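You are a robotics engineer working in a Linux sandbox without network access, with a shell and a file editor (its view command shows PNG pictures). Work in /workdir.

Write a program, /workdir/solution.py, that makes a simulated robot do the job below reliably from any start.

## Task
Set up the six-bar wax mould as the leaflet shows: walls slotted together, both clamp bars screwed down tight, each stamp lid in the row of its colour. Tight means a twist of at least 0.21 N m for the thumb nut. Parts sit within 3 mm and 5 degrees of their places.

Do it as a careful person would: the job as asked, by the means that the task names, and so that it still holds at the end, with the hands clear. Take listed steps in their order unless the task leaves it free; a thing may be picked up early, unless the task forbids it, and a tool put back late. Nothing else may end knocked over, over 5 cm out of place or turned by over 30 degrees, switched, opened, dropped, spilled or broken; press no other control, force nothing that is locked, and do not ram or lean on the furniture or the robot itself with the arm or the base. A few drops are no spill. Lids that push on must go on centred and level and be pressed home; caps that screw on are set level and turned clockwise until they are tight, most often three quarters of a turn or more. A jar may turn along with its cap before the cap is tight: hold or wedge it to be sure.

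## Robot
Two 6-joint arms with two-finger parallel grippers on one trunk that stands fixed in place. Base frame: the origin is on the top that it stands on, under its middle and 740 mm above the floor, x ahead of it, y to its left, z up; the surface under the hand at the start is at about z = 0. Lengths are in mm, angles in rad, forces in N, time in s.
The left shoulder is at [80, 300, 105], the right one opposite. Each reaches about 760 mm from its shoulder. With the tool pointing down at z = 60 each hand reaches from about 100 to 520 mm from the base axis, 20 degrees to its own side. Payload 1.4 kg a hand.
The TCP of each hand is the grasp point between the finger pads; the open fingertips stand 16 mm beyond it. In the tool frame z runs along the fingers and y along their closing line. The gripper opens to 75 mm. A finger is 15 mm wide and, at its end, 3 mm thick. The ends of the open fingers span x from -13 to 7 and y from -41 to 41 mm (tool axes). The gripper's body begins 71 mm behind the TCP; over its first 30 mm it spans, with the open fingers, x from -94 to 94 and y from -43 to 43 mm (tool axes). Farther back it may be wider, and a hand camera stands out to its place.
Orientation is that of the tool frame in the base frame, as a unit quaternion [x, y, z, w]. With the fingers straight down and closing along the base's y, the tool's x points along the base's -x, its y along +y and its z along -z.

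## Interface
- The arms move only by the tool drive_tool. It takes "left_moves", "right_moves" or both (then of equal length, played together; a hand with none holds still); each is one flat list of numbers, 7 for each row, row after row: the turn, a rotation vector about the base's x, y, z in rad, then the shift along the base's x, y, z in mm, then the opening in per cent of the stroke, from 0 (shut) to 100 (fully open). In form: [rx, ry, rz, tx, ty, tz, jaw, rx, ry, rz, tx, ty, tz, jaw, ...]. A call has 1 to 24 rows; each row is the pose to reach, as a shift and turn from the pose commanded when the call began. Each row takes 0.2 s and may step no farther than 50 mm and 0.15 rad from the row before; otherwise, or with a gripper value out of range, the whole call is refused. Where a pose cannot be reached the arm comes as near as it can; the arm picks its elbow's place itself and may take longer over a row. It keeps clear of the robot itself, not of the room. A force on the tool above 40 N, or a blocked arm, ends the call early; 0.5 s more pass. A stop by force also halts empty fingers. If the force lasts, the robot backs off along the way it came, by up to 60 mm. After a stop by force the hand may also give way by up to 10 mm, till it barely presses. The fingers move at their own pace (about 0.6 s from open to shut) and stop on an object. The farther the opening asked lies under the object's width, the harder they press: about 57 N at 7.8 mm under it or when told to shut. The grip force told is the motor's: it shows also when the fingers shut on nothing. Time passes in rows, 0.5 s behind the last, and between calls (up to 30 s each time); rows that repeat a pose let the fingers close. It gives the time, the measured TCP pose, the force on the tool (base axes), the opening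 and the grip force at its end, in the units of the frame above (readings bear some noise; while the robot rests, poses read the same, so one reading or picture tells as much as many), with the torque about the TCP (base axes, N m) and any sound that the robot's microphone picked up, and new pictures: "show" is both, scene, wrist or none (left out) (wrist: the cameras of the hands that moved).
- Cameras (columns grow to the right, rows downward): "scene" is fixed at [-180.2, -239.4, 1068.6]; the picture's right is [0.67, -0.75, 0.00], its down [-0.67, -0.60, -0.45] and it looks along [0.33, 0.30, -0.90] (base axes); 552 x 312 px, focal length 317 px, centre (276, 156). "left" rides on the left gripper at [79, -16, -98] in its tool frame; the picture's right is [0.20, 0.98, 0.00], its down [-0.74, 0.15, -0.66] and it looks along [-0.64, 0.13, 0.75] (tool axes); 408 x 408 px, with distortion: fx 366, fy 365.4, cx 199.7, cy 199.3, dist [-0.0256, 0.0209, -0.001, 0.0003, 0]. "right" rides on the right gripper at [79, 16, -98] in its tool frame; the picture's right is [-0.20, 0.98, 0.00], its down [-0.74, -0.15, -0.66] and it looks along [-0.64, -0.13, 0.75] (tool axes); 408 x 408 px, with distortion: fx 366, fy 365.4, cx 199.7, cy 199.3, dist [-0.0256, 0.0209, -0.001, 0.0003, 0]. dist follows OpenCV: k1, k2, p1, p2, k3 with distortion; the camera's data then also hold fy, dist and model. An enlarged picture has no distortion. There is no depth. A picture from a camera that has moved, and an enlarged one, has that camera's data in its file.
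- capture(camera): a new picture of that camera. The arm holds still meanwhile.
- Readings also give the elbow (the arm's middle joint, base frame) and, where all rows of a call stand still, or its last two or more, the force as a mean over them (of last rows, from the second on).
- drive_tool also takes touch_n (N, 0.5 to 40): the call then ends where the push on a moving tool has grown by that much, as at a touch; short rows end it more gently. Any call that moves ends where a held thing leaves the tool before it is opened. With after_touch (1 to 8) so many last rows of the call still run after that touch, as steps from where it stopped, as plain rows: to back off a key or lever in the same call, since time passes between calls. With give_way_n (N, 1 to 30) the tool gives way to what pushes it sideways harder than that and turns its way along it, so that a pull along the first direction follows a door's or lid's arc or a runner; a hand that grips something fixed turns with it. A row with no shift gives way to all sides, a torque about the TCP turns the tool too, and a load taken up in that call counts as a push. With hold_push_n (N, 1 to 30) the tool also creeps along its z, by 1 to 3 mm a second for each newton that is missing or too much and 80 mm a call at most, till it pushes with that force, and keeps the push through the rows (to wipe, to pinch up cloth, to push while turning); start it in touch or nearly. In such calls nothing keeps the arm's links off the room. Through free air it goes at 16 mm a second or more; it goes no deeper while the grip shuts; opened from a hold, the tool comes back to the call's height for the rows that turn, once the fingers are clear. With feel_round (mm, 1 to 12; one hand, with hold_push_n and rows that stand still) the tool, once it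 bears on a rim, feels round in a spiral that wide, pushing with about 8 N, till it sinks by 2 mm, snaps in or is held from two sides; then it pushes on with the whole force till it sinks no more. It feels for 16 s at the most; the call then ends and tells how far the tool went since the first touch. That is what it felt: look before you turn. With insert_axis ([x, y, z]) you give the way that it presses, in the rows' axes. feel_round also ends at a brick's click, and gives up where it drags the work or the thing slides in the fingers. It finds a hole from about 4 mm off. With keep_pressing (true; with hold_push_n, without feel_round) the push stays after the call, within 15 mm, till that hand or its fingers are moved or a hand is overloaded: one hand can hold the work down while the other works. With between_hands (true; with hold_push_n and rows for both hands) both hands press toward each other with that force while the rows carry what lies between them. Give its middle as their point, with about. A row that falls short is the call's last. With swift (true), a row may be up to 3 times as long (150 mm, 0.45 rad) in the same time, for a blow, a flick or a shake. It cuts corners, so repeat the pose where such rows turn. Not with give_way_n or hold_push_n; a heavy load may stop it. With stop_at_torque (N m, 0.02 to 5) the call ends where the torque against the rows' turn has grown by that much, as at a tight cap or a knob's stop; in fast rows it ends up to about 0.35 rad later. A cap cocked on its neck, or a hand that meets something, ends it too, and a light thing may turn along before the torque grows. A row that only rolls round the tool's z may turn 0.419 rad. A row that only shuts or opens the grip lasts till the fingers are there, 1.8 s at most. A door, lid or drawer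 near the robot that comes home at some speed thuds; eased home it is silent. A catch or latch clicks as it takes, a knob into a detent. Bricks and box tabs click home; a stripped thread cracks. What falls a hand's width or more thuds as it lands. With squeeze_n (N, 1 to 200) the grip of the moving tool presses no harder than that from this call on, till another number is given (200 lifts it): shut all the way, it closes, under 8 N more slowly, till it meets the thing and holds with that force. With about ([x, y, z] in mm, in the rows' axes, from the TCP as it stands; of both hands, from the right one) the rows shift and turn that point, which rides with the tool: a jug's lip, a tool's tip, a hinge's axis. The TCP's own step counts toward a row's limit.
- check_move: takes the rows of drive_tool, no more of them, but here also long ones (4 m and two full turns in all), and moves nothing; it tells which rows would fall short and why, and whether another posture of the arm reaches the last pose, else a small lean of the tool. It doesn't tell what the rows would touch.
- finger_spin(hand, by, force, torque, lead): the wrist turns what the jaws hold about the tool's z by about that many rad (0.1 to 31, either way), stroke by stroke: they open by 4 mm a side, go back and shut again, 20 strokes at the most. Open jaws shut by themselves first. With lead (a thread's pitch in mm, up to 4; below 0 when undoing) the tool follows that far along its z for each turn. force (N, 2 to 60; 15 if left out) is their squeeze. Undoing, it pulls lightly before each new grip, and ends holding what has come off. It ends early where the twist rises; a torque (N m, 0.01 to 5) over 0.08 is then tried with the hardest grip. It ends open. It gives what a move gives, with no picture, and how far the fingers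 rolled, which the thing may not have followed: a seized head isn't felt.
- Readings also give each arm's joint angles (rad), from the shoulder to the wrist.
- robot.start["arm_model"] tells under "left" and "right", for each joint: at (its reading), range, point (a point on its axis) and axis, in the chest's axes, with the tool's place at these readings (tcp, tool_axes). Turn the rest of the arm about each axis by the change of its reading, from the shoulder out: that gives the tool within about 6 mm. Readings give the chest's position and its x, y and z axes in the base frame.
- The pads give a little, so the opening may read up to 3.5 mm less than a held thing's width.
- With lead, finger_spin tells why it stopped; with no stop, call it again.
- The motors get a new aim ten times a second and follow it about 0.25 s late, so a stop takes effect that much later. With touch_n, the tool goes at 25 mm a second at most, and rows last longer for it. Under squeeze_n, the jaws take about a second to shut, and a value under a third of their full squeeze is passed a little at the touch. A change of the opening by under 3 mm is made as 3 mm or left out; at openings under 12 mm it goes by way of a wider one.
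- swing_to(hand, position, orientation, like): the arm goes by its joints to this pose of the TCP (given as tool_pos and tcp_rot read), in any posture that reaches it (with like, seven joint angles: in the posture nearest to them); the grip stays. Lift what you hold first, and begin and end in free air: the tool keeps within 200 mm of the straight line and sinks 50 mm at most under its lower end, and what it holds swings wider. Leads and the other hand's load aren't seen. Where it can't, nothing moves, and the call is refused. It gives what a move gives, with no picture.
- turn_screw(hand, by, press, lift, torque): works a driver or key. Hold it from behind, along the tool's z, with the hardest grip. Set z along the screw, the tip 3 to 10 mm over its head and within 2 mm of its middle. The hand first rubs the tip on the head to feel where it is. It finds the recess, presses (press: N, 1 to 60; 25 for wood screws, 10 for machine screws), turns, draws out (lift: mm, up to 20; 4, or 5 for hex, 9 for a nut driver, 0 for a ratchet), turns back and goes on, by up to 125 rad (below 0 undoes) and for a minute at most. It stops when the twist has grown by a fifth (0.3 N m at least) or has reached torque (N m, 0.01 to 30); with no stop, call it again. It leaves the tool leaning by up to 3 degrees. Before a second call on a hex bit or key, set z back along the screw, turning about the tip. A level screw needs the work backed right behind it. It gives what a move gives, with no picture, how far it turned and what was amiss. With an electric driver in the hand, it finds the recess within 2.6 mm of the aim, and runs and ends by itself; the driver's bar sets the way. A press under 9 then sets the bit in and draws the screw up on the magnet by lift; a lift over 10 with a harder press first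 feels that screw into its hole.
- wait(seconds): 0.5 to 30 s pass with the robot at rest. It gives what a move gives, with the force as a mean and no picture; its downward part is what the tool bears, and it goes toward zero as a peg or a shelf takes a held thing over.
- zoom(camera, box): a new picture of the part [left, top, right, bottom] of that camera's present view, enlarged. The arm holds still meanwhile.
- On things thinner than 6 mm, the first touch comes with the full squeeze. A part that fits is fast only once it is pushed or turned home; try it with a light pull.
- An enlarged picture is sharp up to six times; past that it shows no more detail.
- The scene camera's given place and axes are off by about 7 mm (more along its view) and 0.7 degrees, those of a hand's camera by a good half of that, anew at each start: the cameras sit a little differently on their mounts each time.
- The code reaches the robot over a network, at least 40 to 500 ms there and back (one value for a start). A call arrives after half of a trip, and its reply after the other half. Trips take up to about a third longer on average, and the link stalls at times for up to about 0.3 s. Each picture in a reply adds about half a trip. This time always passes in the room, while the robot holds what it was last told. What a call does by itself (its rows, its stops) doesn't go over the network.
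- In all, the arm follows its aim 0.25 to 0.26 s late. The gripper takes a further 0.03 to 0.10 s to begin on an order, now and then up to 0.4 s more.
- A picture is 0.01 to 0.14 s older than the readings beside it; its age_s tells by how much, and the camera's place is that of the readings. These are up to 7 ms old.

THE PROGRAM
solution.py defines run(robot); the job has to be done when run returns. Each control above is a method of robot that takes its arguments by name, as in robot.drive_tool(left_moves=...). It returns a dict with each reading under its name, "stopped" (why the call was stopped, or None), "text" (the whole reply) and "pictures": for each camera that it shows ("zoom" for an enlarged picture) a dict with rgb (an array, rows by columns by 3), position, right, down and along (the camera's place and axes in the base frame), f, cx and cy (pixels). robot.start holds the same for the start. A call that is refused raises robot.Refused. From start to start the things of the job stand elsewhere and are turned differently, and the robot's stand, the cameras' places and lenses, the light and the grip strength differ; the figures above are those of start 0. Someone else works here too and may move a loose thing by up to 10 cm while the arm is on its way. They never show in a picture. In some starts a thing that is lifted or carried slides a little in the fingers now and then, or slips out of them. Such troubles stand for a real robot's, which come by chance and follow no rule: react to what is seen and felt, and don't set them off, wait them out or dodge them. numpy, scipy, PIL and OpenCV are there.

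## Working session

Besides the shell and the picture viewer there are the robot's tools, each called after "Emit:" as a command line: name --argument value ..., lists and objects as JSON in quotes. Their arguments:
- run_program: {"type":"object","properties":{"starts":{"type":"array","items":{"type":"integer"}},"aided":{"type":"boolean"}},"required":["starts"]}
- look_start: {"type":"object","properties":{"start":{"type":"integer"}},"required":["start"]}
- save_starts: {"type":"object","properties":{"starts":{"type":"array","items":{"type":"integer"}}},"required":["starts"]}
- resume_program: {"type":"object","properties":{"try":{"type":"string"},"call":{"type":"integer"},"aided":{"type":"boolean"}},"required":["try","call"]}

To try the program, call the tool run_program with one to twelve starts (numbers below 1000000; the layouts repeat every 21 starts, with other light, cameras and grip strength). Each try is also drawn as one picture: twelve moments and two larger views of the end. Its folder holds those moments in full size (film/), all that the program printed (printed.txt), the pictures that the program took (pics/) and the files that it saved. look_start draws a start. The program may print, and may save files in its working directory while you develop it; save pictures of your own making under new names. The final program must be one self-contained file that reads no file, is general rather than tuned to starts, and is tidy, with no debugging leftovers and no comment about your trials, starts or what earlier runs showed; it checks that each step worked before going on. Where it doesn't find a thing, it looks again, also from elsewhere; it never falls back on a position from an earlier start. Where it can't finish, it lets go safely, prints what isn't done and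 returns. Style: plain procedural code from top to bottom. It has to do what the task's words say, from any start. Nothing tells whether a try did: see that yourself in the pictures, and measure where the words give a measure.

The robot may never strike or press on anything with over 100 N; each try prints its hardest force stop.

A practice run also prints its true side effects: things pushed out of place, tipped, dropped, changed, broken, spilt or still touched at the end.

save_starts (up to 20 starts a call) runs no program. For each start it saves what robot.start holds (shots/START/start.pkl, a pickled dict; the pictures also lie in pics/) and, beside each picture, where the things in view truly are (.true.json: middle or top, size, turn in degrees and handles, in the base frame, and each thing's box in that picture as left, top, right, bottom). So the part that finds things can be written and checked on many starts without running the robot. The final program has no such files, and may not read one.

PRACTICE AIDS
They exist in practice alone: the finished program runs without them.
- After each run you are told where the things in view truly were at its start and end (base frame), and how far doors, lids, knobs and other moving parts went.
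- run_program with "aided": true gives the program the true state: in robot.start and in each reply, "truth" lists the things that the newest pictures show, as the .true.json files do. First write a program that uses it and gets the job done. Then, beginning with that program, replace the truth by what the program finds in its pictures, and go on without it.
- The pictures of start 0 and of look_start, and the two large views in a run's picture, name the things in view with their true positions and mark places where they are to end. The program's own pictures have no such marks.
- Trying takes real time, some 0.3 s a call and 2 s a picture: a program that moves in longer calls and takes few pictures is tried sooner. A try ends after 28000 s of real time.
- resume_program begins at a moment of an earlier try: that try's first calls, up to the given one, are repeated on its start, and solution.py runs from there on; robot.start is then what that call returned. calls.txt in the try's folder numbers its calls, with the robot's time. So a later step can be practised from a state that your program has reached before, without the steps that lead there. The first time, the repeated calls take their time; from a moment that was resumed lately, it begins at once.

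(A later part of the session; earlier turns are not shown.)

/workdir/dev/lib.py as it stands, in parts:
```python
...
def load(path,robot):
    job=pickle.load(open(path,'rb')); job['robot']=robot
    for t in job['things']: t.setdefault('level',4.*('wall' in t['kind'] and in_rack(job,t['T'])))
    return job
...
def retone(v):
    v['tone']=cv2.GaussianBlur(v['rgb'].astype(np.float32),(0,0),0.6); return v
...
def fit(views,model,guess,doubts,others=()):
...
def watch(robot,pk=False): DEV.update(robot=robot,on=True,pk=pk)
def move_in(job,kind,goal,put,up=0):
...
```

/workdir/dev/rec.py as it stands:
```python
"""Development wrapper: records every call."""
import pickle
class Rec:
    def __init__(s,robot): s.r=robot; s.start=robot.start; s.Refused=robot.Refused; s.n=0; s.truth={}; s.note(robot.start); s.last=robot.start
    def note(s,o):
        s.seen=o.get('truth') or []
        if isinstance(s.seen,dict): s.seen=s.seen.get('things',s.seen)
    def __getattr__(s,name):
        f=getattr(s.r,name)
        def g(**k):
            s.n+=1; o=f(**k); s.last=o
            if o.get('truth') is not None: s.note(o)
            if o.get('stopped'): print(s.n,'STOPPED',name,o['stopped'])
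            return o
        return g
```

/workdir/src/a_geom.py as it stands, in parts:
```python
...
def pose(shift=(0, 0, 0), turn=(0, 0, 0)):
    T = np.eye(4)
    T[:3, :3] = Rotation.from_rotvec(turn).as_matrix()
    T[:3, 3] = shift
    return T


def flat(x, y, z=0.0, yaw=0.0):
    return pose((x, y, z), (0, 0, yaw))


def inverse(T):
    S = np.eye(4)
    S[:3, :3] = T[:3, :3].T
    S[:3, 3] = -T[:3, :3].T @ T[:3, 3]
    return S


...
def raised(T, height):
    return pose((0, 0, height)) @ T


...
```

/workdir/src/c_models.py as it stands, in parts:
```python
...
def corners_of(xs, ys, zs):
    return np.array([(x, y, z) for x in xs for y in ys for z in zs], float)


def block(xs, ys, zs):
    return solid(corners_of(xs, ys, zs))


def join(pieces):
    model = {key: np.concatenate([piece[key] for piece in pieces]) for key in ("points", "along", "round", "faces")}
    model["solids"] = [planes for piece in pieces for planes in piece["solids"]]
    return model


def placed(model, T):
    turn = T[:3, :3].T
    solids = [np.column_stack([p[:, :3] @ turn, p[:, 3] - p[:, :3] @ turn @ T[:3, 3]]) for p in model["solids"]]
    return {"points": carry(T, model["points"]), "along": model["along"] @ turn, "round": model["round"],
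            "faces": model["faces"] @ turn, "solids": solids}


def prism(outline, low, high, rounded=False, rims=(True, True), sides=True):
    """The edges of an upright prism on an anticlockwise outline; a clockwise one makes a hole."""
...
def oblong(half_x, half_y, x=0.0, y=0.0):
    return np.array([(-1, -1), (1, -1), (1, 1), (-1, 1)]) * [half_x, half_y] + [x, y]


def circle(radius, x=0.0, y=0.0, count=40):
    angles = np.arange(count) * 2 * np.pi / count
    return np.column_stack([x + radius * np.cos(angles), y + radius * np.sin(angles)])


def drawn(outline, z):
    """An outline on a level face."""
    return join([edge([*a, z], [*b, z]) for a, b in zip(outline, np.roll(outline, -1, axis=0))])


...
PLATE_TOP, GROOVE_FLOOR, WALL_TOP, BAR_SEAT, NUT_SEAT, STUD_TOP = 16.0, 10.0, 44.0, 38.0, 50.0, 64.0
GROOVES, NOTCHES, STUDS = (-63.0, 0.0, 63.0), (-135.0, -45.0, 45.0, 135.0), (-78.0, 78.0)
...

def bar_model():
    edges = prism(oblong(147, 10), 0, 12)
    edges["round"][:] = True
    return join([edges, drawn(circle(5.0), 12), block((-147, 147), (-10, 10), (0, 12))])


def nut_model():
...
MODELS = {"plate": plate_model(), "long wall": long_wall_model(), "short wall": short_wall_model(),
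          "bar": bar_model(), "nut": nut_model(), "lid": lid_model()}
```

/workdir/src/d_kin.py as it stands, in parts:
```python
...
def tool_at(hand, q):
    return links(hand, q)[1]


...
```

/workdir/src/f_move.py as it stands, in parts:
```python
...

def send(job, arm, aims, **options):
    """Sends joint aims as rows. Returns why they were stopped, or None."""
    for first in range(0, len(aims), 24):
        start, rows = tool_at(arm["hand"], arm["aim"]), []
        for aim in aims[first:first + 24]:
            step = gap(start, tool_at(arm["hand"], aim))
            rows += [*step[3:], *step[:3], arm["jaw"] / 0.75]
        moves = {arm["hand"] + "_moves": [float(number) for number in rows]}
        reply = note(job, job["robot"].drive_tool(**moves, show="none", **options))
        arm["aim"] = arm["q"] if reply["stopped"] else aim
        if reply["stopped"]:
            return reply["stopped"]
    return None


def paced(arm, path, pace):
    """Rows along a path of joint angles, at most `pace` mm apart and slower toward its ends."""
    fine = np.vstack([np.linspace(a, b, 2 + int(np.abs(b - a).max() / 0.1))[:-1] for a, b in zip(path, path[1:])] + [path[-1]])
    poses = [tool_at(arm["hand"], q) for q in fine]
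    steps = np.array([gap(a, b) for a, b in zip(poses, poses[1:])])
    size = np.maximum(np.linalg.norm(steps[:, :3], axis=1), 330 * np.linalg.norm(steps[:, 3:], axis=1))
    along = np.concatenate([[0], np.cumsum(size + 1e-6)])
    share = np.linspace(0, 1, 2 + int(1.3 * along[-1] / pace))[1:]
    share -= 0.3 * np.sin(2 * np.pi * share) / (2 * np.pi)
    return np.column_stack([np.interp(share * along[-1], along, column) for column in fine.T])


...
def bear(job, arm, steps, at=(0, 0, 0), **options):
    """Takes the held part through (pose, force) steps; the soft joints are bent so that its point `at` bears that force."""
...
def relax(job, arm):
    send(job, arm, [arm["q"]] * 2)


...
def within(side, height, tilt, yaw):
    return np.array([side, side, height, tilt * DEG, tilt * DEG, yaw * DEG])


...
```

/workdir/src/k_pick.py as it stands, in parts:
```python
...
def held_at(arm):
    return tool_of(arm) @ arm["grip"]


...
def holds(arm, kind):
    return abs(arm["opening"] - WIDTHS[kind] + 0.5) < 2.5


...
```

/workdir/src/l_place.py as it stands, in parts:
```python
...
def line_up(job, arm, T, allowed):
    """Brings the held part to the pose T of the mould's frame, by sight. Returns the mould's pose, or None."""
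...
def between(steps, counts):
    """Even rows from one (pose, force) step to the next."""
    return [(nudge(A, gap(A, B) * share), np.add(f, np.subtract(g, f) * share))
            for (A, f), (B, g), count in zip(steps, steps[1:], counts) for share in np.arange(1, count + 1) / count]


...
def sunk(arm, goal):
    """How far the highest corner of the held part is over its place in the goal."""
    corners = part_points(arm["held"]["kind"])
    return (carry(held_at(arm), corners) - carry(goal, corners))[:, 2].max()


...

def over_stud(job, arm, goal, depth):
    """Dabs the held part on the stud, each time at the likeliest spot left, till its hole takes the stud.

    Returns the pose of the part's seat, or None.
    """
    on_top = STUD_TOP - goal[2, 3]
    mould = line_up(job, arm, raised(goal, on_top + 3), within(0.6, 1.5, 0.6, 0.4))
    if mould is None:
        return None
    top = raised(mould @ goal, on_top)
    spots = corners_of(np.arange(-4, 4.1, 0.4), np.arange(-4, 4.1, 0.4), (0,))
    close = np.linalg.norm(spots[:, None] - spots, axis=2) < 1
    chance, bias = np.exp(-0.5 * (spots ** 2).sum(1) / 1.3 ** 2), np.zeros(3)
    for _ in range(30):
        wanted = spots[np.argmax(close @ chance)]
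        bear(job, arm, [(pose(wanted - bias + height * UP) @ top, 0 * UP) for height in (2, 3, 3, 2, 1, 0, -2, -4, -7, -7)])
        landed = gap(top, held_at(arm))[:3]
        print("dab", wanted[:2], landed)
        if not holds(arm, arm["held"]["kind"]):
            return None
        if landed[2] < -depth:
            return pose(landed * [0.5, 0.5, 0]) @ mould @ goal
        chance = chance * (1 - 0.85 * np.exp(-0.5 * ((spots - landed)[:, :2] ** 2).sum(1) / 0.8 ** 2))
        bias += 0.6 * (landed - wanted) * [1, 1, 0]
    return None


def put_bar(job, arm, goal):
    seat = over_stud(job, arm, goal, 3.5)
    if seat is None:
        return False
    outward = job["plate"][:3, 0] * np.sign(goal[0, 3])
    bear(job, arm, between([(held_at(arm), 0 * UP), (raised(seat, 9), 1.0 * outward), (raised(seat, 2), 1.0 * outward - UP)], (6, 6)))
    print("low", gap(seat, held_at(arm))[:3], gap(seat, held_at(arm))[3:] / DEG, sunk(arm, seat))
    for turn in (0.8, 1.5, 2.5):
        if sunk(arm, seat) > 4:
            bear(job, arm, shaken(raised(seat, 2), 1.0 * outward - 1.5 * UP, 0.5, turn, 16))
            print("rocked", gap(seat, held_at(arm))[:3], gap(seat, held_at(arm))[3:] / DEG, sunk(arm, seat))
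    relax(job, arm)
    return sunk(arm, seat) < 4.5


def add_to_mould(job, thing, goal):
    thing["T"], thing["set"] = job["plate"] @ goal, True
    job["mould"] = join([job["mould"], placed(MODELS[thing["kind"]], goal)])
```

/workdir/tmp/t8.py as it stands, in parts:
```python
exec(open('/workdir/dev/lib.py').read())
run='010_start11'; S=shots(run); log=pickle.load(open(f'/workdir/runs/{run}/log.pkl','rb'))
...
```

```bash
cd /workdir; cat src/h_spot.py src/i_survey.py; ls runs; ls runs/020_start11 runs/019_start11 | head -50
```

```text
# ---------------------------------------------------------------- finding things by colour and outline

TABLE_HUE = np.array([-0.08, -0.29])
HUES = [("table", *TABLE_HUE), ("grey", 0.12, -0.09), ("blue", -0.3, 0.39), ("blue", -0.08, 0.2), ("green", -0.43, -0.54),
        ("green", -0.29, -0.43), ("wood", 0.42, -0.58), ("red", 0.87, -0.49), ("red", 0.62, -0.35), ("orange", 0.78, -0.8),
        ("orange", 0.8, -1.2), ("brass", 0.36, -1.0), ("brass", 0.12, -0.65)]
NAMES = np.array([name for name, _, _ in HUES] + ["dark", "light"])
LOOKS = {"plate": [("dark", "light")], "leaflet": [("light",)], "long wall": [("light",)], "short wall": [("red", "orange")],
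         "bar": [("dark",)], "nut": [("brass", "wood", "light", "orange")], "lid": [("blue",), ("green",), ("orange", "red")]}
STOCK = {"long wall": 3, "short wall": 4, "bar": 2, "nut": 2, "lid": 6}
SKIRT = block((-200, 200), (-60, 60), (-5, 6.5))


def colours_of(view):
    """The index in NAMES of each pixel's colour, with the table's green as the measure of the light."""
    if "colours" not in view:
        level = np.log(cv2.GaussianBlur(view["rgb"].astype(np.float32), (0, 0), 1.0) + 3)
        hue = level[..., ::2] - level[..., 1:2]
        table = (np.linalg.norm(hue - TABLE_HUE, axis=2) < 0.12) & (level[..., 1] > 3.4)
        bright = np.log(90)
        if table.mean() > 0.03:
            hue, bright = hue + TABLE_HUE - np.median(hue[table], axis=0), np.median(level[table][:, 1])
        index = np.argmin([(hue[..., 0] - red) ** 2 + (hue[..., 1] - blue) ** 2 for _, red, blue in HUES], axis=0)
        view["colours"] = np.where(NAMES[index] == "grey", len(HUES) + (level[..., 1] > bright + 0.3), index)
    return view["colours"]


def frame_points(half_x, half_y, z):
    """Points round an oblong, with nearly as many at its ends as along its sides."""
    sides = corners_of(np.linspace(-half_x, half_x, 14), (-half_y, half_y), (z,))
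    return np.vstack([sides, corners_of((-half_x, half_x), np.linspace(-half_y, half_y, 8)[1:-1], (z,))])


def pattern(half_x, half_y, z, margin):
    """Points just inside a part's top face, and points just outside it."""
    return frame_points(half_x - margin, max(half_y - margin, 1), z), frame_points(half_x + margin, half_y + margin, z)


LEANING = pose(turn=(0, 30 * DEG, 0))
CARD = LEANING @ pose((0, 0, 151.5), (0, -np.pi / 2, 0))
PATTERNS = {"plate": pattern(109.5, 164.7, 16, 9), "long wall": pattern(151, 4, 34, 5), "short wall": pattern(89, 4, 25, 5),
            "bar": pattern(147, 10, 12, 5), "lid": pattern(43.5, 30, 10, 4),
            "nut": [np.pad(circle(radius, count=20), ((0, 0), (0, 1)), constant_values=15) for radius in (10, 20)],
            "leaflet": [carry(CARD, np.vstack(side)) for side in zip(*(pattern(151.5, 206, 0, margin) for margin in (2, 5, 10)))]}


def paint(field, view, corners):
    """Blanks the picture of a convex body."""
    if (carry(inverse(view["T"]), corners)[:, 2] > 10).all():
        pixels = np.clip(project(view, corners), -3000, 3000).astype(np.int32)
        cv2.fillConvexPoly(field, cv2.convexHull(pixels), 0)


def field_of(view, colours, known=()):
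    """1 where the view shows these colours, -1 where others, 0 where the hand or a known thing is."""
    field = np.where(np.isin(NAMES, colours)[colours_of(view)], 1, -1).astype(np.float32)
    if "open" not in view:
        grid = np.stack(np.meshgrid(*(np.arange(1.5, size, 4) for size in view["size"])), -1)
        rays = np.concatenate([(grid - view["centre"]) / view["f"], np.ones_like(grid[..., :1])], -1)
        shut = hidden(view["T"][:3, 3], carry(view["T"], 400 * rays.reshape(-1, 3)), view["blind"]).reshape(grid.shape[:2])
        shut = cv2.resize(shut.astype(np.uint8), tuple(view["size"]), interpolation=cv2.INTER_NEAREST)
        view["open"] = 1 - cv2.dilate(shut, np.ones((5, 5)))
    for thing in known:
        for size in BOXES[thing["kind"]]:
            paint(field, view, carry(thing["T"], corners_of(*(np.add(side, (-2, 2)) for side in size))))
    return field * view["open"]


def match(view, field, points, places):
    """For each place (x, y, z, yaw): the mean of the field inside the pattern less that outside, halved."""
    score = 0
    cos, sin = np.cos(places[:, 3:]), np.sin(places[:, 3:])
    for sign, (x, y, z) in zip((0.5, -0.5), (part.T for part in points)):
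        world = np.stack([cos * x - sin * y, sin * x + cos * y, z + 0 * cos], -1) + places[:, None, :3]
        pixels = np.clip(project(view, world), -10, 5000).astype(np.float32)
        score = score + sign * cv2.remap(field, pixels, None, cv2.INTER_LINEAR).mean(1)
    return score


def turned(points, angles):
    x, y = points.T
    return np.column_stack([x * np.cos(angles) - y * np.sin(angles), x * np.sin(angles) + y * np.cos(angles)])


def climb(score_of, places, stride):
    """Improves the best of these places by ever smaller random steps. Returns one place and its score."""
    random = np.random.default_rng(1)
    for shrink in (1, 0.7, 0.5, 0.3, 0.2, 0.1):
        best = places[np.argsort(-score_of(places))[:40]]
        steps = random.standard_normal((600, 4)) * random.uniform(0, shrink, (600, 4)) * stride
        starts = np.repeat(best, 15, axis=0)
        steps[:, :2] = turned(steps[:, :2], starts[:, 3])
        places = np.vstack([best, starts + steps])
    score = score_of(places)
    return places[np.argmax(score)], score.max()


def candidates(view, kind, colours, known, points=None, level=0.0, least=0.3):
    """Places where the colours of the view suit this kind of part, best first."""
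    random, points = np.random.default_rng(0), points or PATTERNS[kind]
    field, size = field_of(view, colours, known), np.abs(points[0]).max(0)
    for _ in range(6):
        seeds = np.argwhere(cv2.erode(field, np.ones((3, 3))) > 0)[:, ::-1]
        if len(seeds) < 30:
            return
        spots = on_level(view, seeds[random.integers(len(seeds), size=5000)], size[2] + level)
        yaws = random.uniform(-1, 1, 5000) * (np.pi / 2 if kind in STOCK else 0.3)
        inside = turned(random.uniform(-1, 1, (5000, 2)) * size[:2], yaws)
        places = np.column_stack([spots[:, :2] + inside, np.full(5000, level), yaws])
        place, score = climb(lambda tried: match(view, field, points, tried), places,
                             [size[0] / 2, size[1] / 3 + 3, 0, 8 / size[0]])
        if score < least:
            return
        T = flat(*place)
        yield T, score
        paint(field, view, carry(T, np.vstack([points[1], points[1] * [1, 1, 0]])))


def fit_part(views, kind, guess, shift=4.0, turn=3.0, others=()):
    """Fits a part that stands on the table or in the rack."""
    skirt = [(SKIRT, guess)] if "wall" in kind else []
    found = fit(views, MODELS[kind], guess, doubt(guess, guess, [shift, shift, min(shift, 2.5)], [0.35, 0.35, turn]), skirt + list(others))
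    found["loose"] = np.sqrt(np.linalg.eigvalsh(found["cov"][:2, :2]).max())
    return found


# ---------------------------------------------------------------- taking stock of the bench

SURE = {"long wall": (0.8, 0.3), "short wall": (0.8, 0.45), "bar": (0.85, 0.5), "nut": (0.72, 0.72), "lid": (0.8, 0.5)}
RACK_FLOOR = 4.0


def furnish(job, leaflets):
    fixtures = [("plate", job["plate"]), ("room", job["plate"])] + [("leaflet", T @ LEANING) for T in leaflets]
    job["fixtures"] = [{"kind": kind, "T": T} for kind, T in fixtures]


def fence(job):
    """Stands in for the leaflet till that is found."""
    return [flat(job["plate"][0, 3] + 130, y) for y in (-400, 0, 400)]


def suppose(job, plate):
    """Starts afresh from this place of the plate."""
    errors = np.concatenate([plate[:2, 3], [yaw_of(plate)], np.zeros(2 * len(ARM_DOUBT))])
    believe(job, errors, np.diag(np.concatenate([[20, 20, 2 * DEG], ARM_DOUBT, ARM_DOUBT]) ** 2))
    furnish(job, fence(job))


def learn_arm(job, arm):
    """Looks at the plate from three sides. Returns the views that showed it."""
    views = (view_of(job, arm, carry(job["plate"], (x, y, 0))) for x, y in ((0, 0), (-30, 50), (20, -80)))
    return [view for view in views if view is not None and sight_mould(job, view) is not None]


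def find_plate(job):
    """Looks over the bench till a view shows the plate. Returns close views of it."""
    for x, y in ((350, 130), (350, -100), (350, 330), (250, 0), (450, 100), (350, -330)):
        arm = job["arms"][0 if y >= 0 else 1]
        suppose(job, flat(300, 0))
        view = view_of(job, arm, (x, y, 0), (520, 450, 380))
        for guess, _ in [] if view is None else list(candidates(view, "plate", LOOKS["plate"][0], []))[:2]:
            suppose(job, guess)
            views = [] if sight_mould(job, hang(view)) is None else learn_arm(job, arm)
            if len(views) >= 2:
                return views + learn_arm(job, other_arm(job, arm))
    return []


def shown(job, view, cells, margin):
    """Which cells of the bench the view shows well, with this much around them."""
    screens = [(block(*np.outer(half, (-1, 1))), T) for T, half in robot_boxes(job)[1:]]
    ray = view["T"][:3, 3] - cells
    seen = (np.linalg.norm(ray, axis=1) < 620) & (ray[:, 2] > 0.6 * np.linalg.norm(ray, axis=1))
    for step in oblong(margin, margin):
        seen &= in_sight(view, cells + [*step, 0], screens)
    return seen


def tour(job, views=(), near=None, margin=25):
    """Yields new views till these and `views` have shown all of the bench within reach; `near` comes first."""
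    cells = carry(job["plate"], corners_of(np.arange(-470, 340, 40), np.arange(-680, 681, 40), (10,)))
    free = distances(cells, robot_boxes(job)[1:] + boxes_of(job["fixtures"][:1])) > margin
    cells = cells[free & (np.min([np.linalg.norm(cells - foot(hand), axis=1) for hand in HANDS], axis=0) < 740)]
    for view in views:
        cells = cells[~shown(job, view, cells, margin)]
    target = np.array([300.0, -1.0, 0.0]) if near is None else near
    while len(cells):
        apart = np.linalg.norm(cells[:, None] - cells, axis=2)
        worth = (apart < 130).sum(1) - np.linalg.norm(cells - (target if near is None else near), axis=1) / 12
        worth += 100 * ((cells[:, 1] >= 0) == (target[1] >= 0)) * (near is None)
        index = np.argmax(worth)
        target = cells[index]
        view = view_of(job, job["arms"][0 if target[1] >= 0 else 1], target)
        done = apart[index] < 60
        if view is not None:
            sight_mould(job, view)
            done |= shown(job, view, cells, margin)
            yield view
        cells = cells[~done]


def lacking(job):
    """The kinds and colours of which not all parts have a known place."""
    have = [(thing["kind"], thing["colours"]) for thing in job["things"]]
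    return [(kind, colours) for kind, count in STOCK.items() for colours in LOOKS[kind]
            if have.count((kind, colours)) < count // len(LOOKS[kind])]


def suits(view, thing, T, known=()):
    """How well the view's colours suit the thing at T."""
    field = field_of(view, thing["colours"], known)
    return match(view, field, PATTERNS[thing["kind"]], np.array([[*T[:3, 3], yaw_of(T)]]))[0]


def in_rack(job, T):
    x, y, _ = carry(inverse(job["plate"]), T[:3, 3])
    return abs(x + 24) < 40 and 195 < y < 445 and abs(wrap(yaw_of(T) - yaw_of(job["plate"]), np.pi)) < 3 * DEG


def sightings(job, view):
    """The lacking parts that the view shows for sure, each with a measure of how well."""
    known = job["things"] + [fixture for fixture in job["fixtures"] if fixture["kind"] != "room"]
    for kind, colours in lacking(job):
        least_met, least_suit = SURE[kind]
        for guess, _ in candidates(view, kind, colours, known, level=RACK_FLOOR / 2 * ("wall" in kind), least=0.85 * least_suit):
            found = fit_part([view], kind, guess)
            level = RACK_FLOOR * ("wall" in kind and in_rack(job, found["T"]))
            thing = {"kind": kind, "colours": colours, "T": levelled(found["T"], level), "level": level, "set": False}
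            suit = suits(view, thing, found["T"], known)
            if found["met"] > least_met and suit > least_suit:
                yield found["met"] + suit - found["loose"] / 4, thing


def take_stock(job, views):
    seen = [sighting for view in views for sighting in sightings(job, hang(view))]
    for _, thing in sorted(seen, key=lambda sighting: -sighting[0]):
        core = carry(thing["T"], part_points(thing["kind"]) * [0.8, 0.2, 0.5])
        if (thing["kind"], thing["colours"]) in lacking(job):
            if distances(core, boxes_of(job["things"] + job["fixtures"][:1])).min() > 6:
                job["things"].append(thing)


def search(job, near=None):
    """Looks over the bench till no part is lacking."""
    views = tour(job, near=near, margin=40)
    while lacking(job) and (view := next(views, None)) is not None:
        take_stock(job, [view])
    return not lacking(job)


def find_leaflet(job, views):
    fields = [field_of(hang(view), LOOKS["leaflet"][0], job["fixtures"][:1]) for view in views]
    places = np.random.default_rng(0).uniform([110, -300, 0, -0.2], [300, 300, 0, 0.2], (1500, 4)) + [*job["plate"][:3, 3], 0]
    place, score = climb(lambda tried: sum(match(view, field, PATTERNS["leaflet"], tried) for view, field in zip(views, fields)),
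                         places, [15, 40, 0, 0.05])
    if score > 0.4:
        furnish(job, [flat(*place)])


def read_labels(job, views):
    """The colours of the lids that the labels ask for, row by row."""
    votes = np.zeros((len(ROWS), len(LOOKS["lid"])))
    for view, (row, y), (column, colours) in product(views, enumerate(ROWS), enumerate(LOOKS["lid"])):
        points = carry(job["plate"], frame_points(5, 30, PLATE_TOP) + [LABEL_X, y, 0])
        pixels = np.rint(project(view, points[in_sight(view, points, [])])).astype(int)
        votes[row, column] += np.isin(NAMES[colours_of(view)[pixels[:, 1], pixels[:, 0]]], colours).sum()
    return [LOOKS["lid"][column] for column in linear_sum_assignment(-votes)[1]]


def survey(job):
    """Finds the plate, the leaflet and all parts. Returns what it did not find."""
    for arm in job["arms"]:
        if not find_mount(job, arm):
            park(job, arm)
            find_mount(job, arm)
    views = find_plate(job)
    if not views:
        return "the plate"
    views += list(tour(job, views))
    furnish(job, fence(job))
    find_leaflet(job, views)
    take_stock(job, views)
    job["rows"], job["views"] = read_labels(job, views), views
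    search(job)
    return ", ".join(kind for kind, _ in lacking(job))
002_start1
004_start11
005_start11
006_start11
007_start11
008_start11
009_start11
009_start7
010_start11
011_start11
011_start7
012_start0
013_start0
013_start13
013_start17
013_start18
013_start2
013_start20
013_start3
013_start30
013_start5
013_start8
014_start0
014_start11
014_start17
014_start18
015_start11
016_start11
017_start11
018_start11
019_start11
020_start11
021_start11
runs/019_start11:
calls.txt
ck_436.pkl
ck_469.pkl
film
film.png
fits
fits.txt
pics
printed.txt
solution.py

runs/020_start11:
calls.txt
film
film.png
p1.png
p2.png
pics
printed.txt
solution.py
```

View /workdir/start0/pics/000_scene.png

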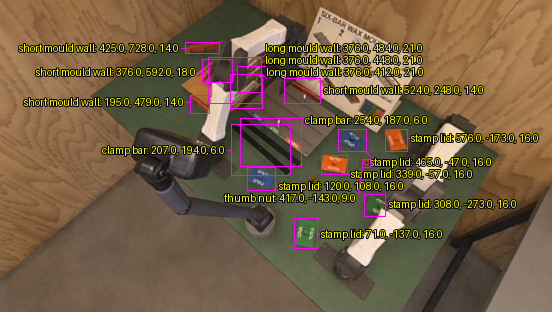

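View /workdir/runs/020_start11/p2.png

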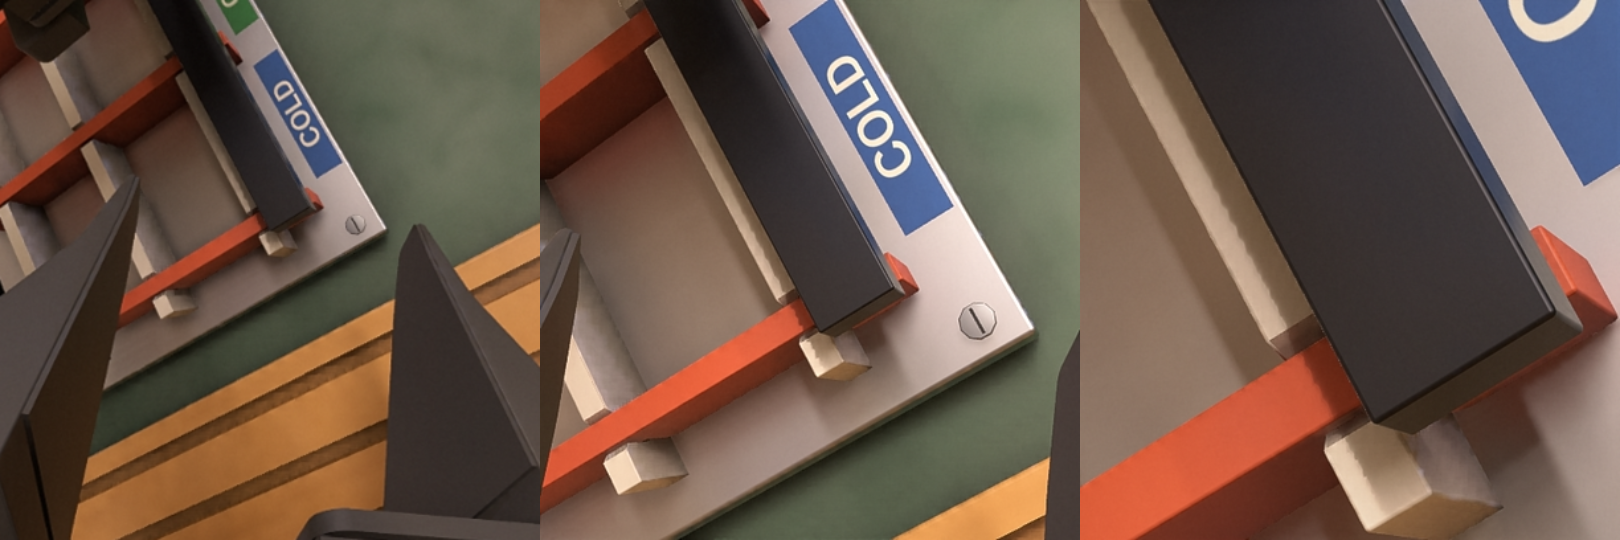

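```bash
cd /workdir; cat runs/019_start11/printed.txt | head -70; ls runs/019_start11/fits; cat runs/021_start11/printed.txt
```

```text
bar [78.  0.] cost 3.0 right spot -20 tilt 30 call 376
opening 19.6 [-0.65 -0.77  0.34]
dab [-0. -0.] [ 1.59  0.1  -1.53]
dab [-0.4 -0. ] [ 0.57  2.12 -1.2 ]
dab [-0.4 -0. ] [ 0.6  -1.25 -1.51]
dab [-0.4 -0. ] [-1.59 -0.7  -2.4 ]
dab [-0.4  0.4] [-0.14  0.12 -2.21]
dab [-0.8  0.8] [ 0.53  0.5  -2.04]
dab [-1.2  1.2] [-1.74  0.41 -1.96]
dab [-0.4 -1.6] [-0.58 -3.5  -2.63]
dab [-0.8  1.6] [-0.43  2.34 -2.62]
dab [-0.4 -1.6] [-0.17 -0.82 -1.55]
dab [-1.2  1.2] [-0.66  1.5  -1.99]
dab [ 1.6 -1.2] [ 0.87 -1.11 -2.2 ]
dab [2.  1.2] [ 1.58  2.3  -1.61]
dab [-1.2 -1.6] [-0.33 -3.01 -2.38]
dab [-1.2 -1.6] [-2.1  -1.05 -2.35]
dab [2.  0.4] [ 1.62  1.08 -1.27]
dab [ 2.4 -0.8] [ 3.22 -2.22 -1.62]
dab [-2.   1.2] [-1.19  1.49 -1.63]
dab [ 2.4 -0.8] [ 1.68 -0.33 -2.19]
dab [-0.8 -1.6] [-1.06 -1.21 -1.79]
dab [ 1.6 -2. ] [ 1.23 -2.04 -0.9 ]
dab [-2.4  0.8] [-1.92  0.35 -1.8 ]
dab [ 2.8 -0. ] [ 3.49 -0.79 -2.82]
dab [2.8 0.8] [ 2.54  1.64 -1.78]
dab [-2.4  1.6] [-2.41  0.81 -1.56]
dab [-1.2 -2. ] [-1.12 -1.22 -2.41]
dab [-2.   2.4] [-1.31  1.85 -2.04]
dab [ 2.4 -0.4] [ 2.59 -1.29 -1.91]
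dab [-2.  -2.4] [-3.26 -1.57 -2.25]
dab [0.4 0.8] [ 0.19 -0.13 -2.37]
 -> False []
failed
bar [-78.   0.] cost 1.0 right spot -9 tilt 5 call 436
opening 19.7 [-0.53 -1.27  0.35]
dab [-0. -0.] [ 0.15  0.49 -3.63]
low [-0.65  1.36  8.25] [ 0.76 -0.13  0.09] 10.212982644977735
rocked [-1.28  0.71  5.77] [ 0.51 -0.06 -0.04] 7.072970886165585
rocked [-1.78  1.44  6.01] [ 0.55 -0.08 -0.03] 7.437525730513471
rocked [-1.56  1.25  6.24] [ 0.8  -0.1  -0.36] 8.305656344415283
 -> False [([323.0, 0.0, 44.0], -90.0, 0)]
failed
0381_001.pkl
0381_001_bar.jpg
0384_002.pkl
0384_002_bar.jpg
0388_003.pkl
0388_003_bar.jpg
0395_004.pkl
0395_004_bar.jpg
0395_005.pkl
0395_005_mould.jpg
0398_006.pkl
0398_006_bar.jpg
0398_007.pkl
0398_007_mould.jpg
0439_008.pkl
0439_008_bar.jpg
0442_009.pkl
0442_009_bar.jpg
0446_010.pkl
0446_010_bar.jpg
0456_011.pkl
0456_011_bar.jpg
0456_012.pkl
0456_012_mould.jpg
0459_013.pkl
0459_013_bar.jpg
0459_014.pkl
0459_014_mould.jpg
start seen [-1.25 -0.97  5.92] [ 1.42 -0.14  0.35] read [-2.05  1.53  5.51] [ 0.68 -0.15  0.11] [[323.0, -1.0, 52.0]]
(3, 0, 0) seen [ 0.67 -0.95  6.68] [ 1.1  -1.03  0.45] read [ 2.54 -0.13  5.89] [ 0.44 -1.   -0.2 ] [[324.0, -1.0, 52.0]]
Traceback (most recent call last):
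  File "solution.py", line 22, in run
    bear(job,R,[(H,np.array(f)*1.)]*4); rep(f)
    ~~~~^^^^^^^^^^^^^^^^^^^^^^^^^^^^^^
  File "/workdir/src/f_move.py", line 104, in bear
    return send(job, arm, led(arm, path, arm["aim"] - arm["q"]) + bends, **options)
  File "/workdir/src/f_move.py", line 57, in send
    reply = note(job, job["robot"].drive_tool(**moves, show="none", **options))
                      ~~~~~~~~~~~~~~~~~~~~~~~^^^^^^^^^^^^^^^^^^^^^^^^^^^^^^^^^
  File "/workdir/dev/rec.py", line 11, in g
    s.n+=1; o=f(**k); s.last=o
              ~^^^^^
Refused: row 1 steps farther than a row can; nothing moved
```

```bash
cd /workdir; cat runs/019_start11/fits.txt; cat tmp/mm.py; python3 tmp/mm.py tmp/a.png 3 0.8 runs/019_start11/fits/0388_003_bar.jpg runs/019_start11/fits/0398_006_bar.jpg runs/019_start11/fits/0398_007_mould.jpg runs/019_start11/fits/0446_010_bar.jpg runs/019_start11/fits/0459_013_bar.jpg runs/019_start11/fits/0459_014_mould.jpg
```

```text
381 bar met 0.95 n 63 off 1.4 [ 0.4   4.71 -0.4 ] [ 0.28 -0.22  0.07]
384 bar met 1.00 n 104 off 3.4 [ 0.57  2.05 -2.81] [ 0.72 -0.49  0.08]
388 bar met 0.97 n 123 off 4.2 [ 2.24  1.41 -3.14] [ 0.73 -0.41 -0.24]
395 bar met 1.00 n 90 off 3.1 [ 1.08  0.54 -0.07] [ 0.23 -0.21  0.32]
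395 mould met 0.97 n 373 off 1.4 [ 0.29  1.59 -0.13] [ 0.5  -0.1  -0.01]
398 bar met 1.00 n 88 off 3.1 [ 1.11  0.24 -0.09] [-0.02 -0.21  0.32]
398 mould met 0.97 n 357 off 1.4 [-0.18  0.44 -0.52] [ 0.39  0.03 -0.05]
439 bar met 0.93 n 108 off 1.2 [-2.08  0.39  2.79] [-0.04  0.04  0.09]
442 bar met 0.98 n 140 off 2.2 [-0.4   1.31 -1.02] [ 0.51 -0.44 -0.16]
446 bar met 1.00 n 145 off 2.4 [ 0.21  0.94 -2.35] [-0.34 -0.19 -0.07]
456 bar met 0.98 n 95 off 1.9 [ 0.24 -1.26  1.14] [-0.44  0.06  0.01]
456 mould met 0.94 n 438 off 1.5 [-1.22  0.27 -1.22] [ 0.18 -0.03 -0.05]
459 bar met 1.00 n 95 off 0.8 [ 0.28  0.07 -0.07] [-0.27 -0.06 -0.02]
459 mould met 0.98 n 399 off 1.6 [-1.14  1.2  -0.17] [ 0.23 -0.11  0.18]
import sys,cv2,numpy as np
out=sys.argv[1]; cols=int(sys.argv[2]); sc=float(sys.argv[3]); fs=sys.argv[4:]
ims=[cv2.imread(f) for f in fs]
ims=[cv2.resize(i,None,fx=sc,fy=sc,interpolation=cv2.INTER_CUBIC if sc>1 else cv2.INTER_AREA) for i in ims]
h=max(i.shape[0] for i in ims); w=max(i.shape[1] for i in ims)
rows=(len(ims)+cols-1)//cols
M=np.zeros((rows*h,cols*w,3),np.uint8)
for k,i in enumerate(ims):
    cv2.putText(i,fs[k].split('/')[-1][:-4],(3,12),0,0.45,(0,255,255),1)
    M[k//cols*h:k//cols*h+i.shape[0],k%cols*w:k%cols*w+i.shape[1]]=i
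cv2.imwrite(out,M)
```

View /workdir/tmp/a.png

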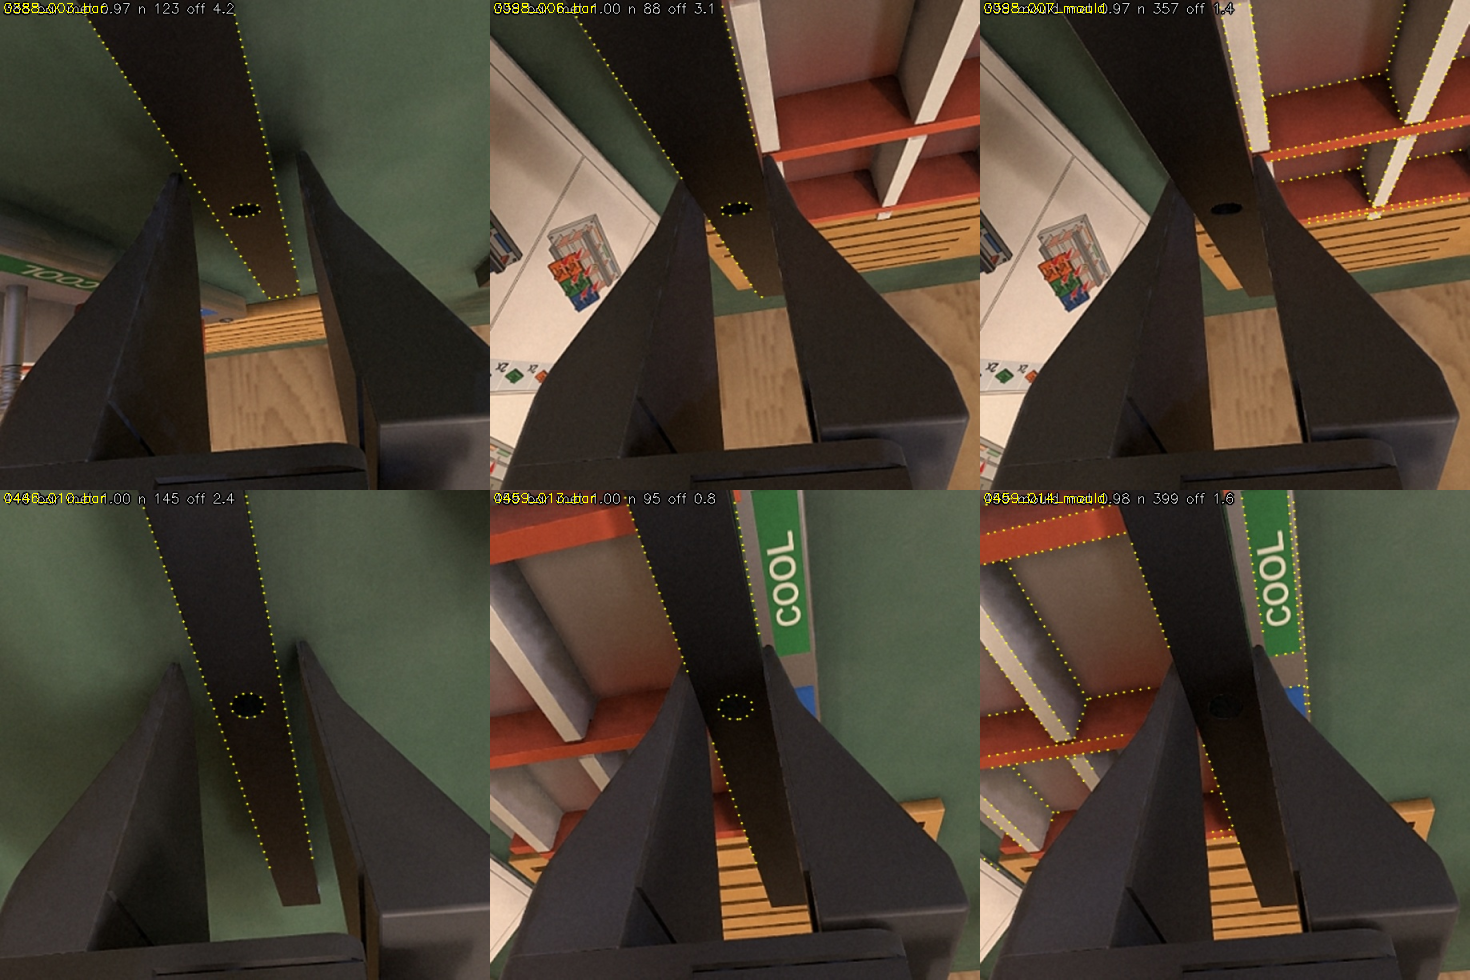

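```bash
cd /workdir; cat > tmp/t40.py <<'E'
import sys; sys.path.insert(0,'/workdir/dev')
from lib import *
def model(hw,k,hl=147):
    edges = prism(oblong(hl, hw), 0, 12)
    edges["round"][:] = True
    edges["faces"][..., 2] -= k * np.linalg.norm(edges["faces"][..., :2], axis=2)
    return join([edges, drawn(circle(5.0), 12), block((-147, 147), (-10, 10), (0, 12))])
for f in sorted(glob.glob('runs/019_start11/fits/*.pkl')+glob.glob('runs/018_start11/fits/*.pkl')):
    d=pickle.load(open(f,'rb'))
    if not isinstance(d['model'],str): continue
    v=retone(d['view']); out=[]
    G=d['r']['T']; D=d['doubts']*2.5
    for hw,k in ((10,0),(10,.22),(9.85,.22)):
        r=fit([v],model(hw,k),G,D,d['others']); g=inverse(G)@r['T']
        out.append('%s z %.1f met %.2f'%(g[:3,3],r['T'][2,3],r['met']))
    print(f[5:8],f[-12:-8],' | '.join(out))
E
python3 tmp/t40.py
```

```text
018 0381 [ 1.13 -0.18 -1.18] z -1.6 met 1.00 | [-0.27  0.08  0.18] z -0.2 met 1.00 | [-2.25  0.23  2.22] z 1.8 met 1.00
018 0384 [ 1.05 -0.18 -0.71] z -3.3 met 1.00 | [-1.22  0.26  0.85] z -1.8 met 1.00 | [-2.73  0.41  2.08] z -0.6 met 1.00
018 0388 [ 0.76 -0.13 -0.4 ] z -2.3 met 1.00 | [-1.41  0.3   0.62] z -1.3 met 1.00 | [-2.91  0.42  1.37] z -0.6 met 0.99
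018 0394 [-0.74  0.09  0.3 ] z 82.7 met 1.00 | [ 0.77 -0.2  -0.33] z 82.0 met 1.00 | [-0.38 -0.14  0.17] z 82.5 met 1.00
018 0397 [-2.93  0.58  1.28] z 69.4 met 0.99 | [ 0.64 -0.18 -0.35] z 67.8 met 1.00 | [-0.43 -0.11  0.13] z 68.3 met 1.00
018 0407 [ 0.05 -0.07 -0.05] z 72.3 met 0.97 | [ 0.49 -0.15 -0.21] z 72.1 met 1.00 | [-0.16 -0.19  0.03] z 72.4 met 1.00
018 0414 [ 0.64 -0.18 -0.35] z 64.7 met 0.96 | [ 0.56 -0.18 -0.28] z 64.8 met 1.00 | [-0.49 -0.12  0.16] z 65.2 met 1.00
018 0424 [ 0.12 -0.11  1.58] z 4.9 met 1.00 | [-0.73  0.08  2.35] z 5.6 met 1.00 | [-1.62  0.22  5.29] z 8.6 met 0.99
018 0427 [ 0.84 -0.18 -0.75] z -0.7 met 0.98 | [-0.23  0.18  0.5 ] z 0.6 met 1.00 | [-1.29  0.34  2.28] z 2.3 met 0.98
018 0431 [ 0.57 -0.18 -0.93] z -2.1 met 1.00 | [-0.72  0.16  0.57] z -0.6 met 1.00 | [-1.71  0.34  1.95] z 0.8 met 1.00
018 0440 [-0.59  0.13  0.52] z 116.1 met 0.99 | [-2.26  0.5   2.16] z 117.8 met 0.97 | [-3.19  0.61  3.12] z 118.7 met 0.98
018 0443 [-0.45  0.14  0.48] z 71.9 met 0.98 | [-1.69  0.31  1.26] z 72.7 met 1.00 | [-2.41  0.35  1.98] z 73.4 met 0.99
018 0453 [-0.36  0.08  0.34] z 70.4 met 0.96 | [-1.56  0.28  1.22] z 71.3 met 0.97 | [-2.43  0.37  2.16] z 72.2 met 0.98
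019 0381 [ 1.63 -0.27 -1.96] z -2.3 met 1.00 | [-0.25  0.08 -0.18] z -0.6 met 1.00 | [-2.99  0.26  1.84] z 1.4 met 1.00
019 0384 [ 1.14 -0.16 -0.69] z -3.5 met 1.00 | [-2.41  0.59  1.65] z -1.2 met 1.00 | [-3.99  0.77  2.76] z -0.1 met 1.00
019 0388 [ 0.43 -0.04 -0.07] z -3.2 met 0.96 | [-5.54  1.21  2.48] z -0.7 met 0.96 | [-6.58  1.32  2.9 ] z -0.3 met 0.97
019 0395 [ 0.41 -0.07 -0.15] z 98.7 met 1.00 | [-4.18  0.85  1.79] z 100.6 met 1.00 | [-5.47  0.98  2.35] z 101.1 met 1.00
019 0398 [ 0.26 -0.06 -0.09] z 72.0 met 1.00 | [-4.19  0.82  1.75] z 73.8 met 1.00 | [-5.39  0.94  2.28] z 74.3 met 0.96
019 0439 [-0.94  0.1   1.53] z 4.3 met 0.95 | [-1.53  0.3   2.56] z 5.3 met 0.97 | [-2.75  0.45  5.28] z 8.1 met 0.98
019 0442 [-0.08 -0.09 -0.31] z -1.3 met 0.97 | [-1.17  0.3   0.99] z -0.0 met 0.97 | [-2.26  0.47  2.6 ] z 1.6 met 0.97
019 0446 [ 0.23 -0.07 -0.36] z -2.7 met 1.00 | [-1.84  0.55  1.79] z -0.5 met 1.00 | [-3.01  0.74  3.12] z 0.8 met 1.00
019 0456 [-0.41  0.06  0.41] z 115.7 met 0.97 | [-1.96  0.43  1.75] z 117.1 met 0.99 | [-2.9   0.51  2.6 ] z 117.9 met 0.99
019 0459 [ 0.64 -0.24 -0.77] z 67.8 met 1.00 | [-1.09  0.18  0.67] z 69.2 met 1.00 | [-2.03  0.27  1.57] z 70.1 met 0.98
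```

```bash
cd /workdir; python3 - <<'E'
import re
p='src/c_models.py'; s=open(p).read()
s=s.replace('''def bar_model():
    edges = prism(oblong(147, 10), 0, 12)
    edges["round"][:] = True
''','''def bar_model():
    """Only its outline shows, and a side that is seen at a grazing angle mirrors the background."""
    edges = prism(oblong(147, 9.95), 0, 12)
    edges["round"][:] = True
    edges["faces"][..., 2] -= 0.22 * np.linalg.norm(edges["faces"][..., :2], axis=2)
''')
open(p,'w').write(s)
p='src/f_move.py'; s=open(p).read()
s=s.replace('''def send(job, arm, aims, **options):
    """Sends joint aims as rows. Returns why they were stopped, or None."""
''','''def stride(arm, a, b):
    """The size of the step between two sets of joint angles, in mm; a turn counts at the rate that rows allow."""
    step = gap(tool_at(arm["hand"], a), tool_at(arm["hand"], b))
    return max(np.linalg.norm(step[:3]), 330 * np.linalg.norm(step[3:]))


def send(job, arm, aims, **options):
    """Sends joint aims as rows. Returns why they were stopped, or None."""
    aims = [q for a, b in zip([arm["aim"], *aims], aims) for q in np.linspace(a, b, 2 + int(stride(arm, a, b) / 46))[1:]]
''')
s=s.replace('''    poses = [tool_at(arm["hand"], q) for q in fine]
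    steps = np.array([gap(a, b) for a, b in zip(poses, poses[1:])])
    size = np.maximum(np.linalg.norm(steps[:, :3], axis=1), 330 * np.linalg.norm(steps[:, 3:], axis=1))
    along = np.concatenate([[0], np.cumsum(size + 1e-6)])
''','''    along = np.cumsum([0] + [stride(arm, a, b) + 1e-6 for a, b in zip(fine, fine[1:])])
''')
open(p,'w').write(s)
p='src/l_place.py'; s=open(p).read()
a=s.index('def over_stud'); b=s.index('def add_to_mould')
s=s[:a]+'''def over_stud(job, arm, goal, depth):
    """Dabs the held part on the stud, each time at the likeliest spot left, till its hole takes the stud.

    Returns the pose of the part's seat, or None.
    """
    on_top = STUD_TOP - goal[2, 3]
    mould = line_up(job, arm, raised(goal, on_top + 3), within(0.6, 1.5, 0.6, 0.4))
    if mould is None:
        return None
    top = raised(mould @ goal, on_top)
    spots = corners_of(np.arange(-5, 5.1, 0.4), np.arange(-5, 5.1, 0.4), (0,))
    close = np.linalg.norm(spots[:, None] - spots, axis=2) < 1
    chance, bias = np.exp(-np.linalg.norm(spots, axis=1) / 0.9), np.zeros(3)
    for _ in range(30):
        wanted = spots[np.argmax(close @ chance)]
        dab = ((3, 0), (3, 0), (3, 0), (2, 0), (1, 0), (0, 0), (-1.5, 0), (-3, 0), (-4, 1), (-5, 2), (-5, 2))
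        bear(job, arm, [(pose(wanted - bias + height * UP) @ top, -force * UP) for height, force in dab])
        landed = gap(top, held_at(arm))[:3]
        print("dab", wanted[:2], landed)
        if not holds(arm, arm["held"]["kind"]):
            return None
        if landed[2] < -depth:
            return pose(landed * [0.5, 0.5, 0]) @ mould @ goal
        chance = chance * (1 - 0.85 * np.exp(-0.5 * ((spots - landed)[:, :2] ** 2).sum(1) / 0.8 ** 2))
        bias += 0.4 * (landed - wanted) * [1, 1, 0]
    return None


def put_bar(job, arm, goal):
    seat = over_stud(job, arm, goal, 3.5)
    if seat is None:
        return False
    outward = job["plate"][:3, 0] * np.sign(goal[0, 3])
    bear(job, arm, between([(held_at(arm), 0 * UP), (raised(seat, 10), 1.0 * outward), (raised(seat, 2), 1.0 * outward - UP)], (6, 6)))
    print("low", gap(seat, held_at(arm))[:3], gap(seat, held_at(arm))[3:] / DEG, sunk(arm, seat))
    for turn in (1, 2, 3):
        if sunk(arm, seat) > 4:
            sweep = turn * DEG * np.sin(np.linspace(0, 2 * np.pi, 24))
            bear(job, arm, [(raised(seat, 2) @ flat(0, 0, 0, yaw), 1.5 * outward - 2 * UP) for yaw in sweep])
            print("rocked", gap(seat, held_at(arm))[:3], gap(seat, held_at(arm))[3:] / DEG, sunk(arm, seat))
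    relax(job, arm)
    return sunk(arm, seat) < 4.5


'''+s[b:]
open(p,'w').write(s)
p='dev/lib.py'; s=open(p).read()
s=s.replace("""    for t in job['things']: t.setdefault""","""    job['mould']=join([MODELS['plate']]+[placed(MODELS[t['kind']],inverse(job['plate'])@t['T']) for t in job['things'] if t['set'] and 'bar' in t['kind'] and 0]+[job['mould']]) if 0 else job['mould']
    for t in job['things']: t.setdefault""") if 0 else s
open(p,'w').write(s)
E
cat > solution.py <<'E'
import sys; sys.path.insert(0,'/workdir/dev')
from lib import *
from rec import Rec
def run(robot):
    robot=Rec(robot); robot.n=376; job=load('/workdir/runs/017_start11/ck_376.pkl',robot); watch(robot,True)
    for x in STUDS[::-1]:
        if not move_in(job,'bar',flat(x,0,BAR_SEAT,np.pi/2),put_bar,5): print('failed')
E
```

```text
(no output)
```

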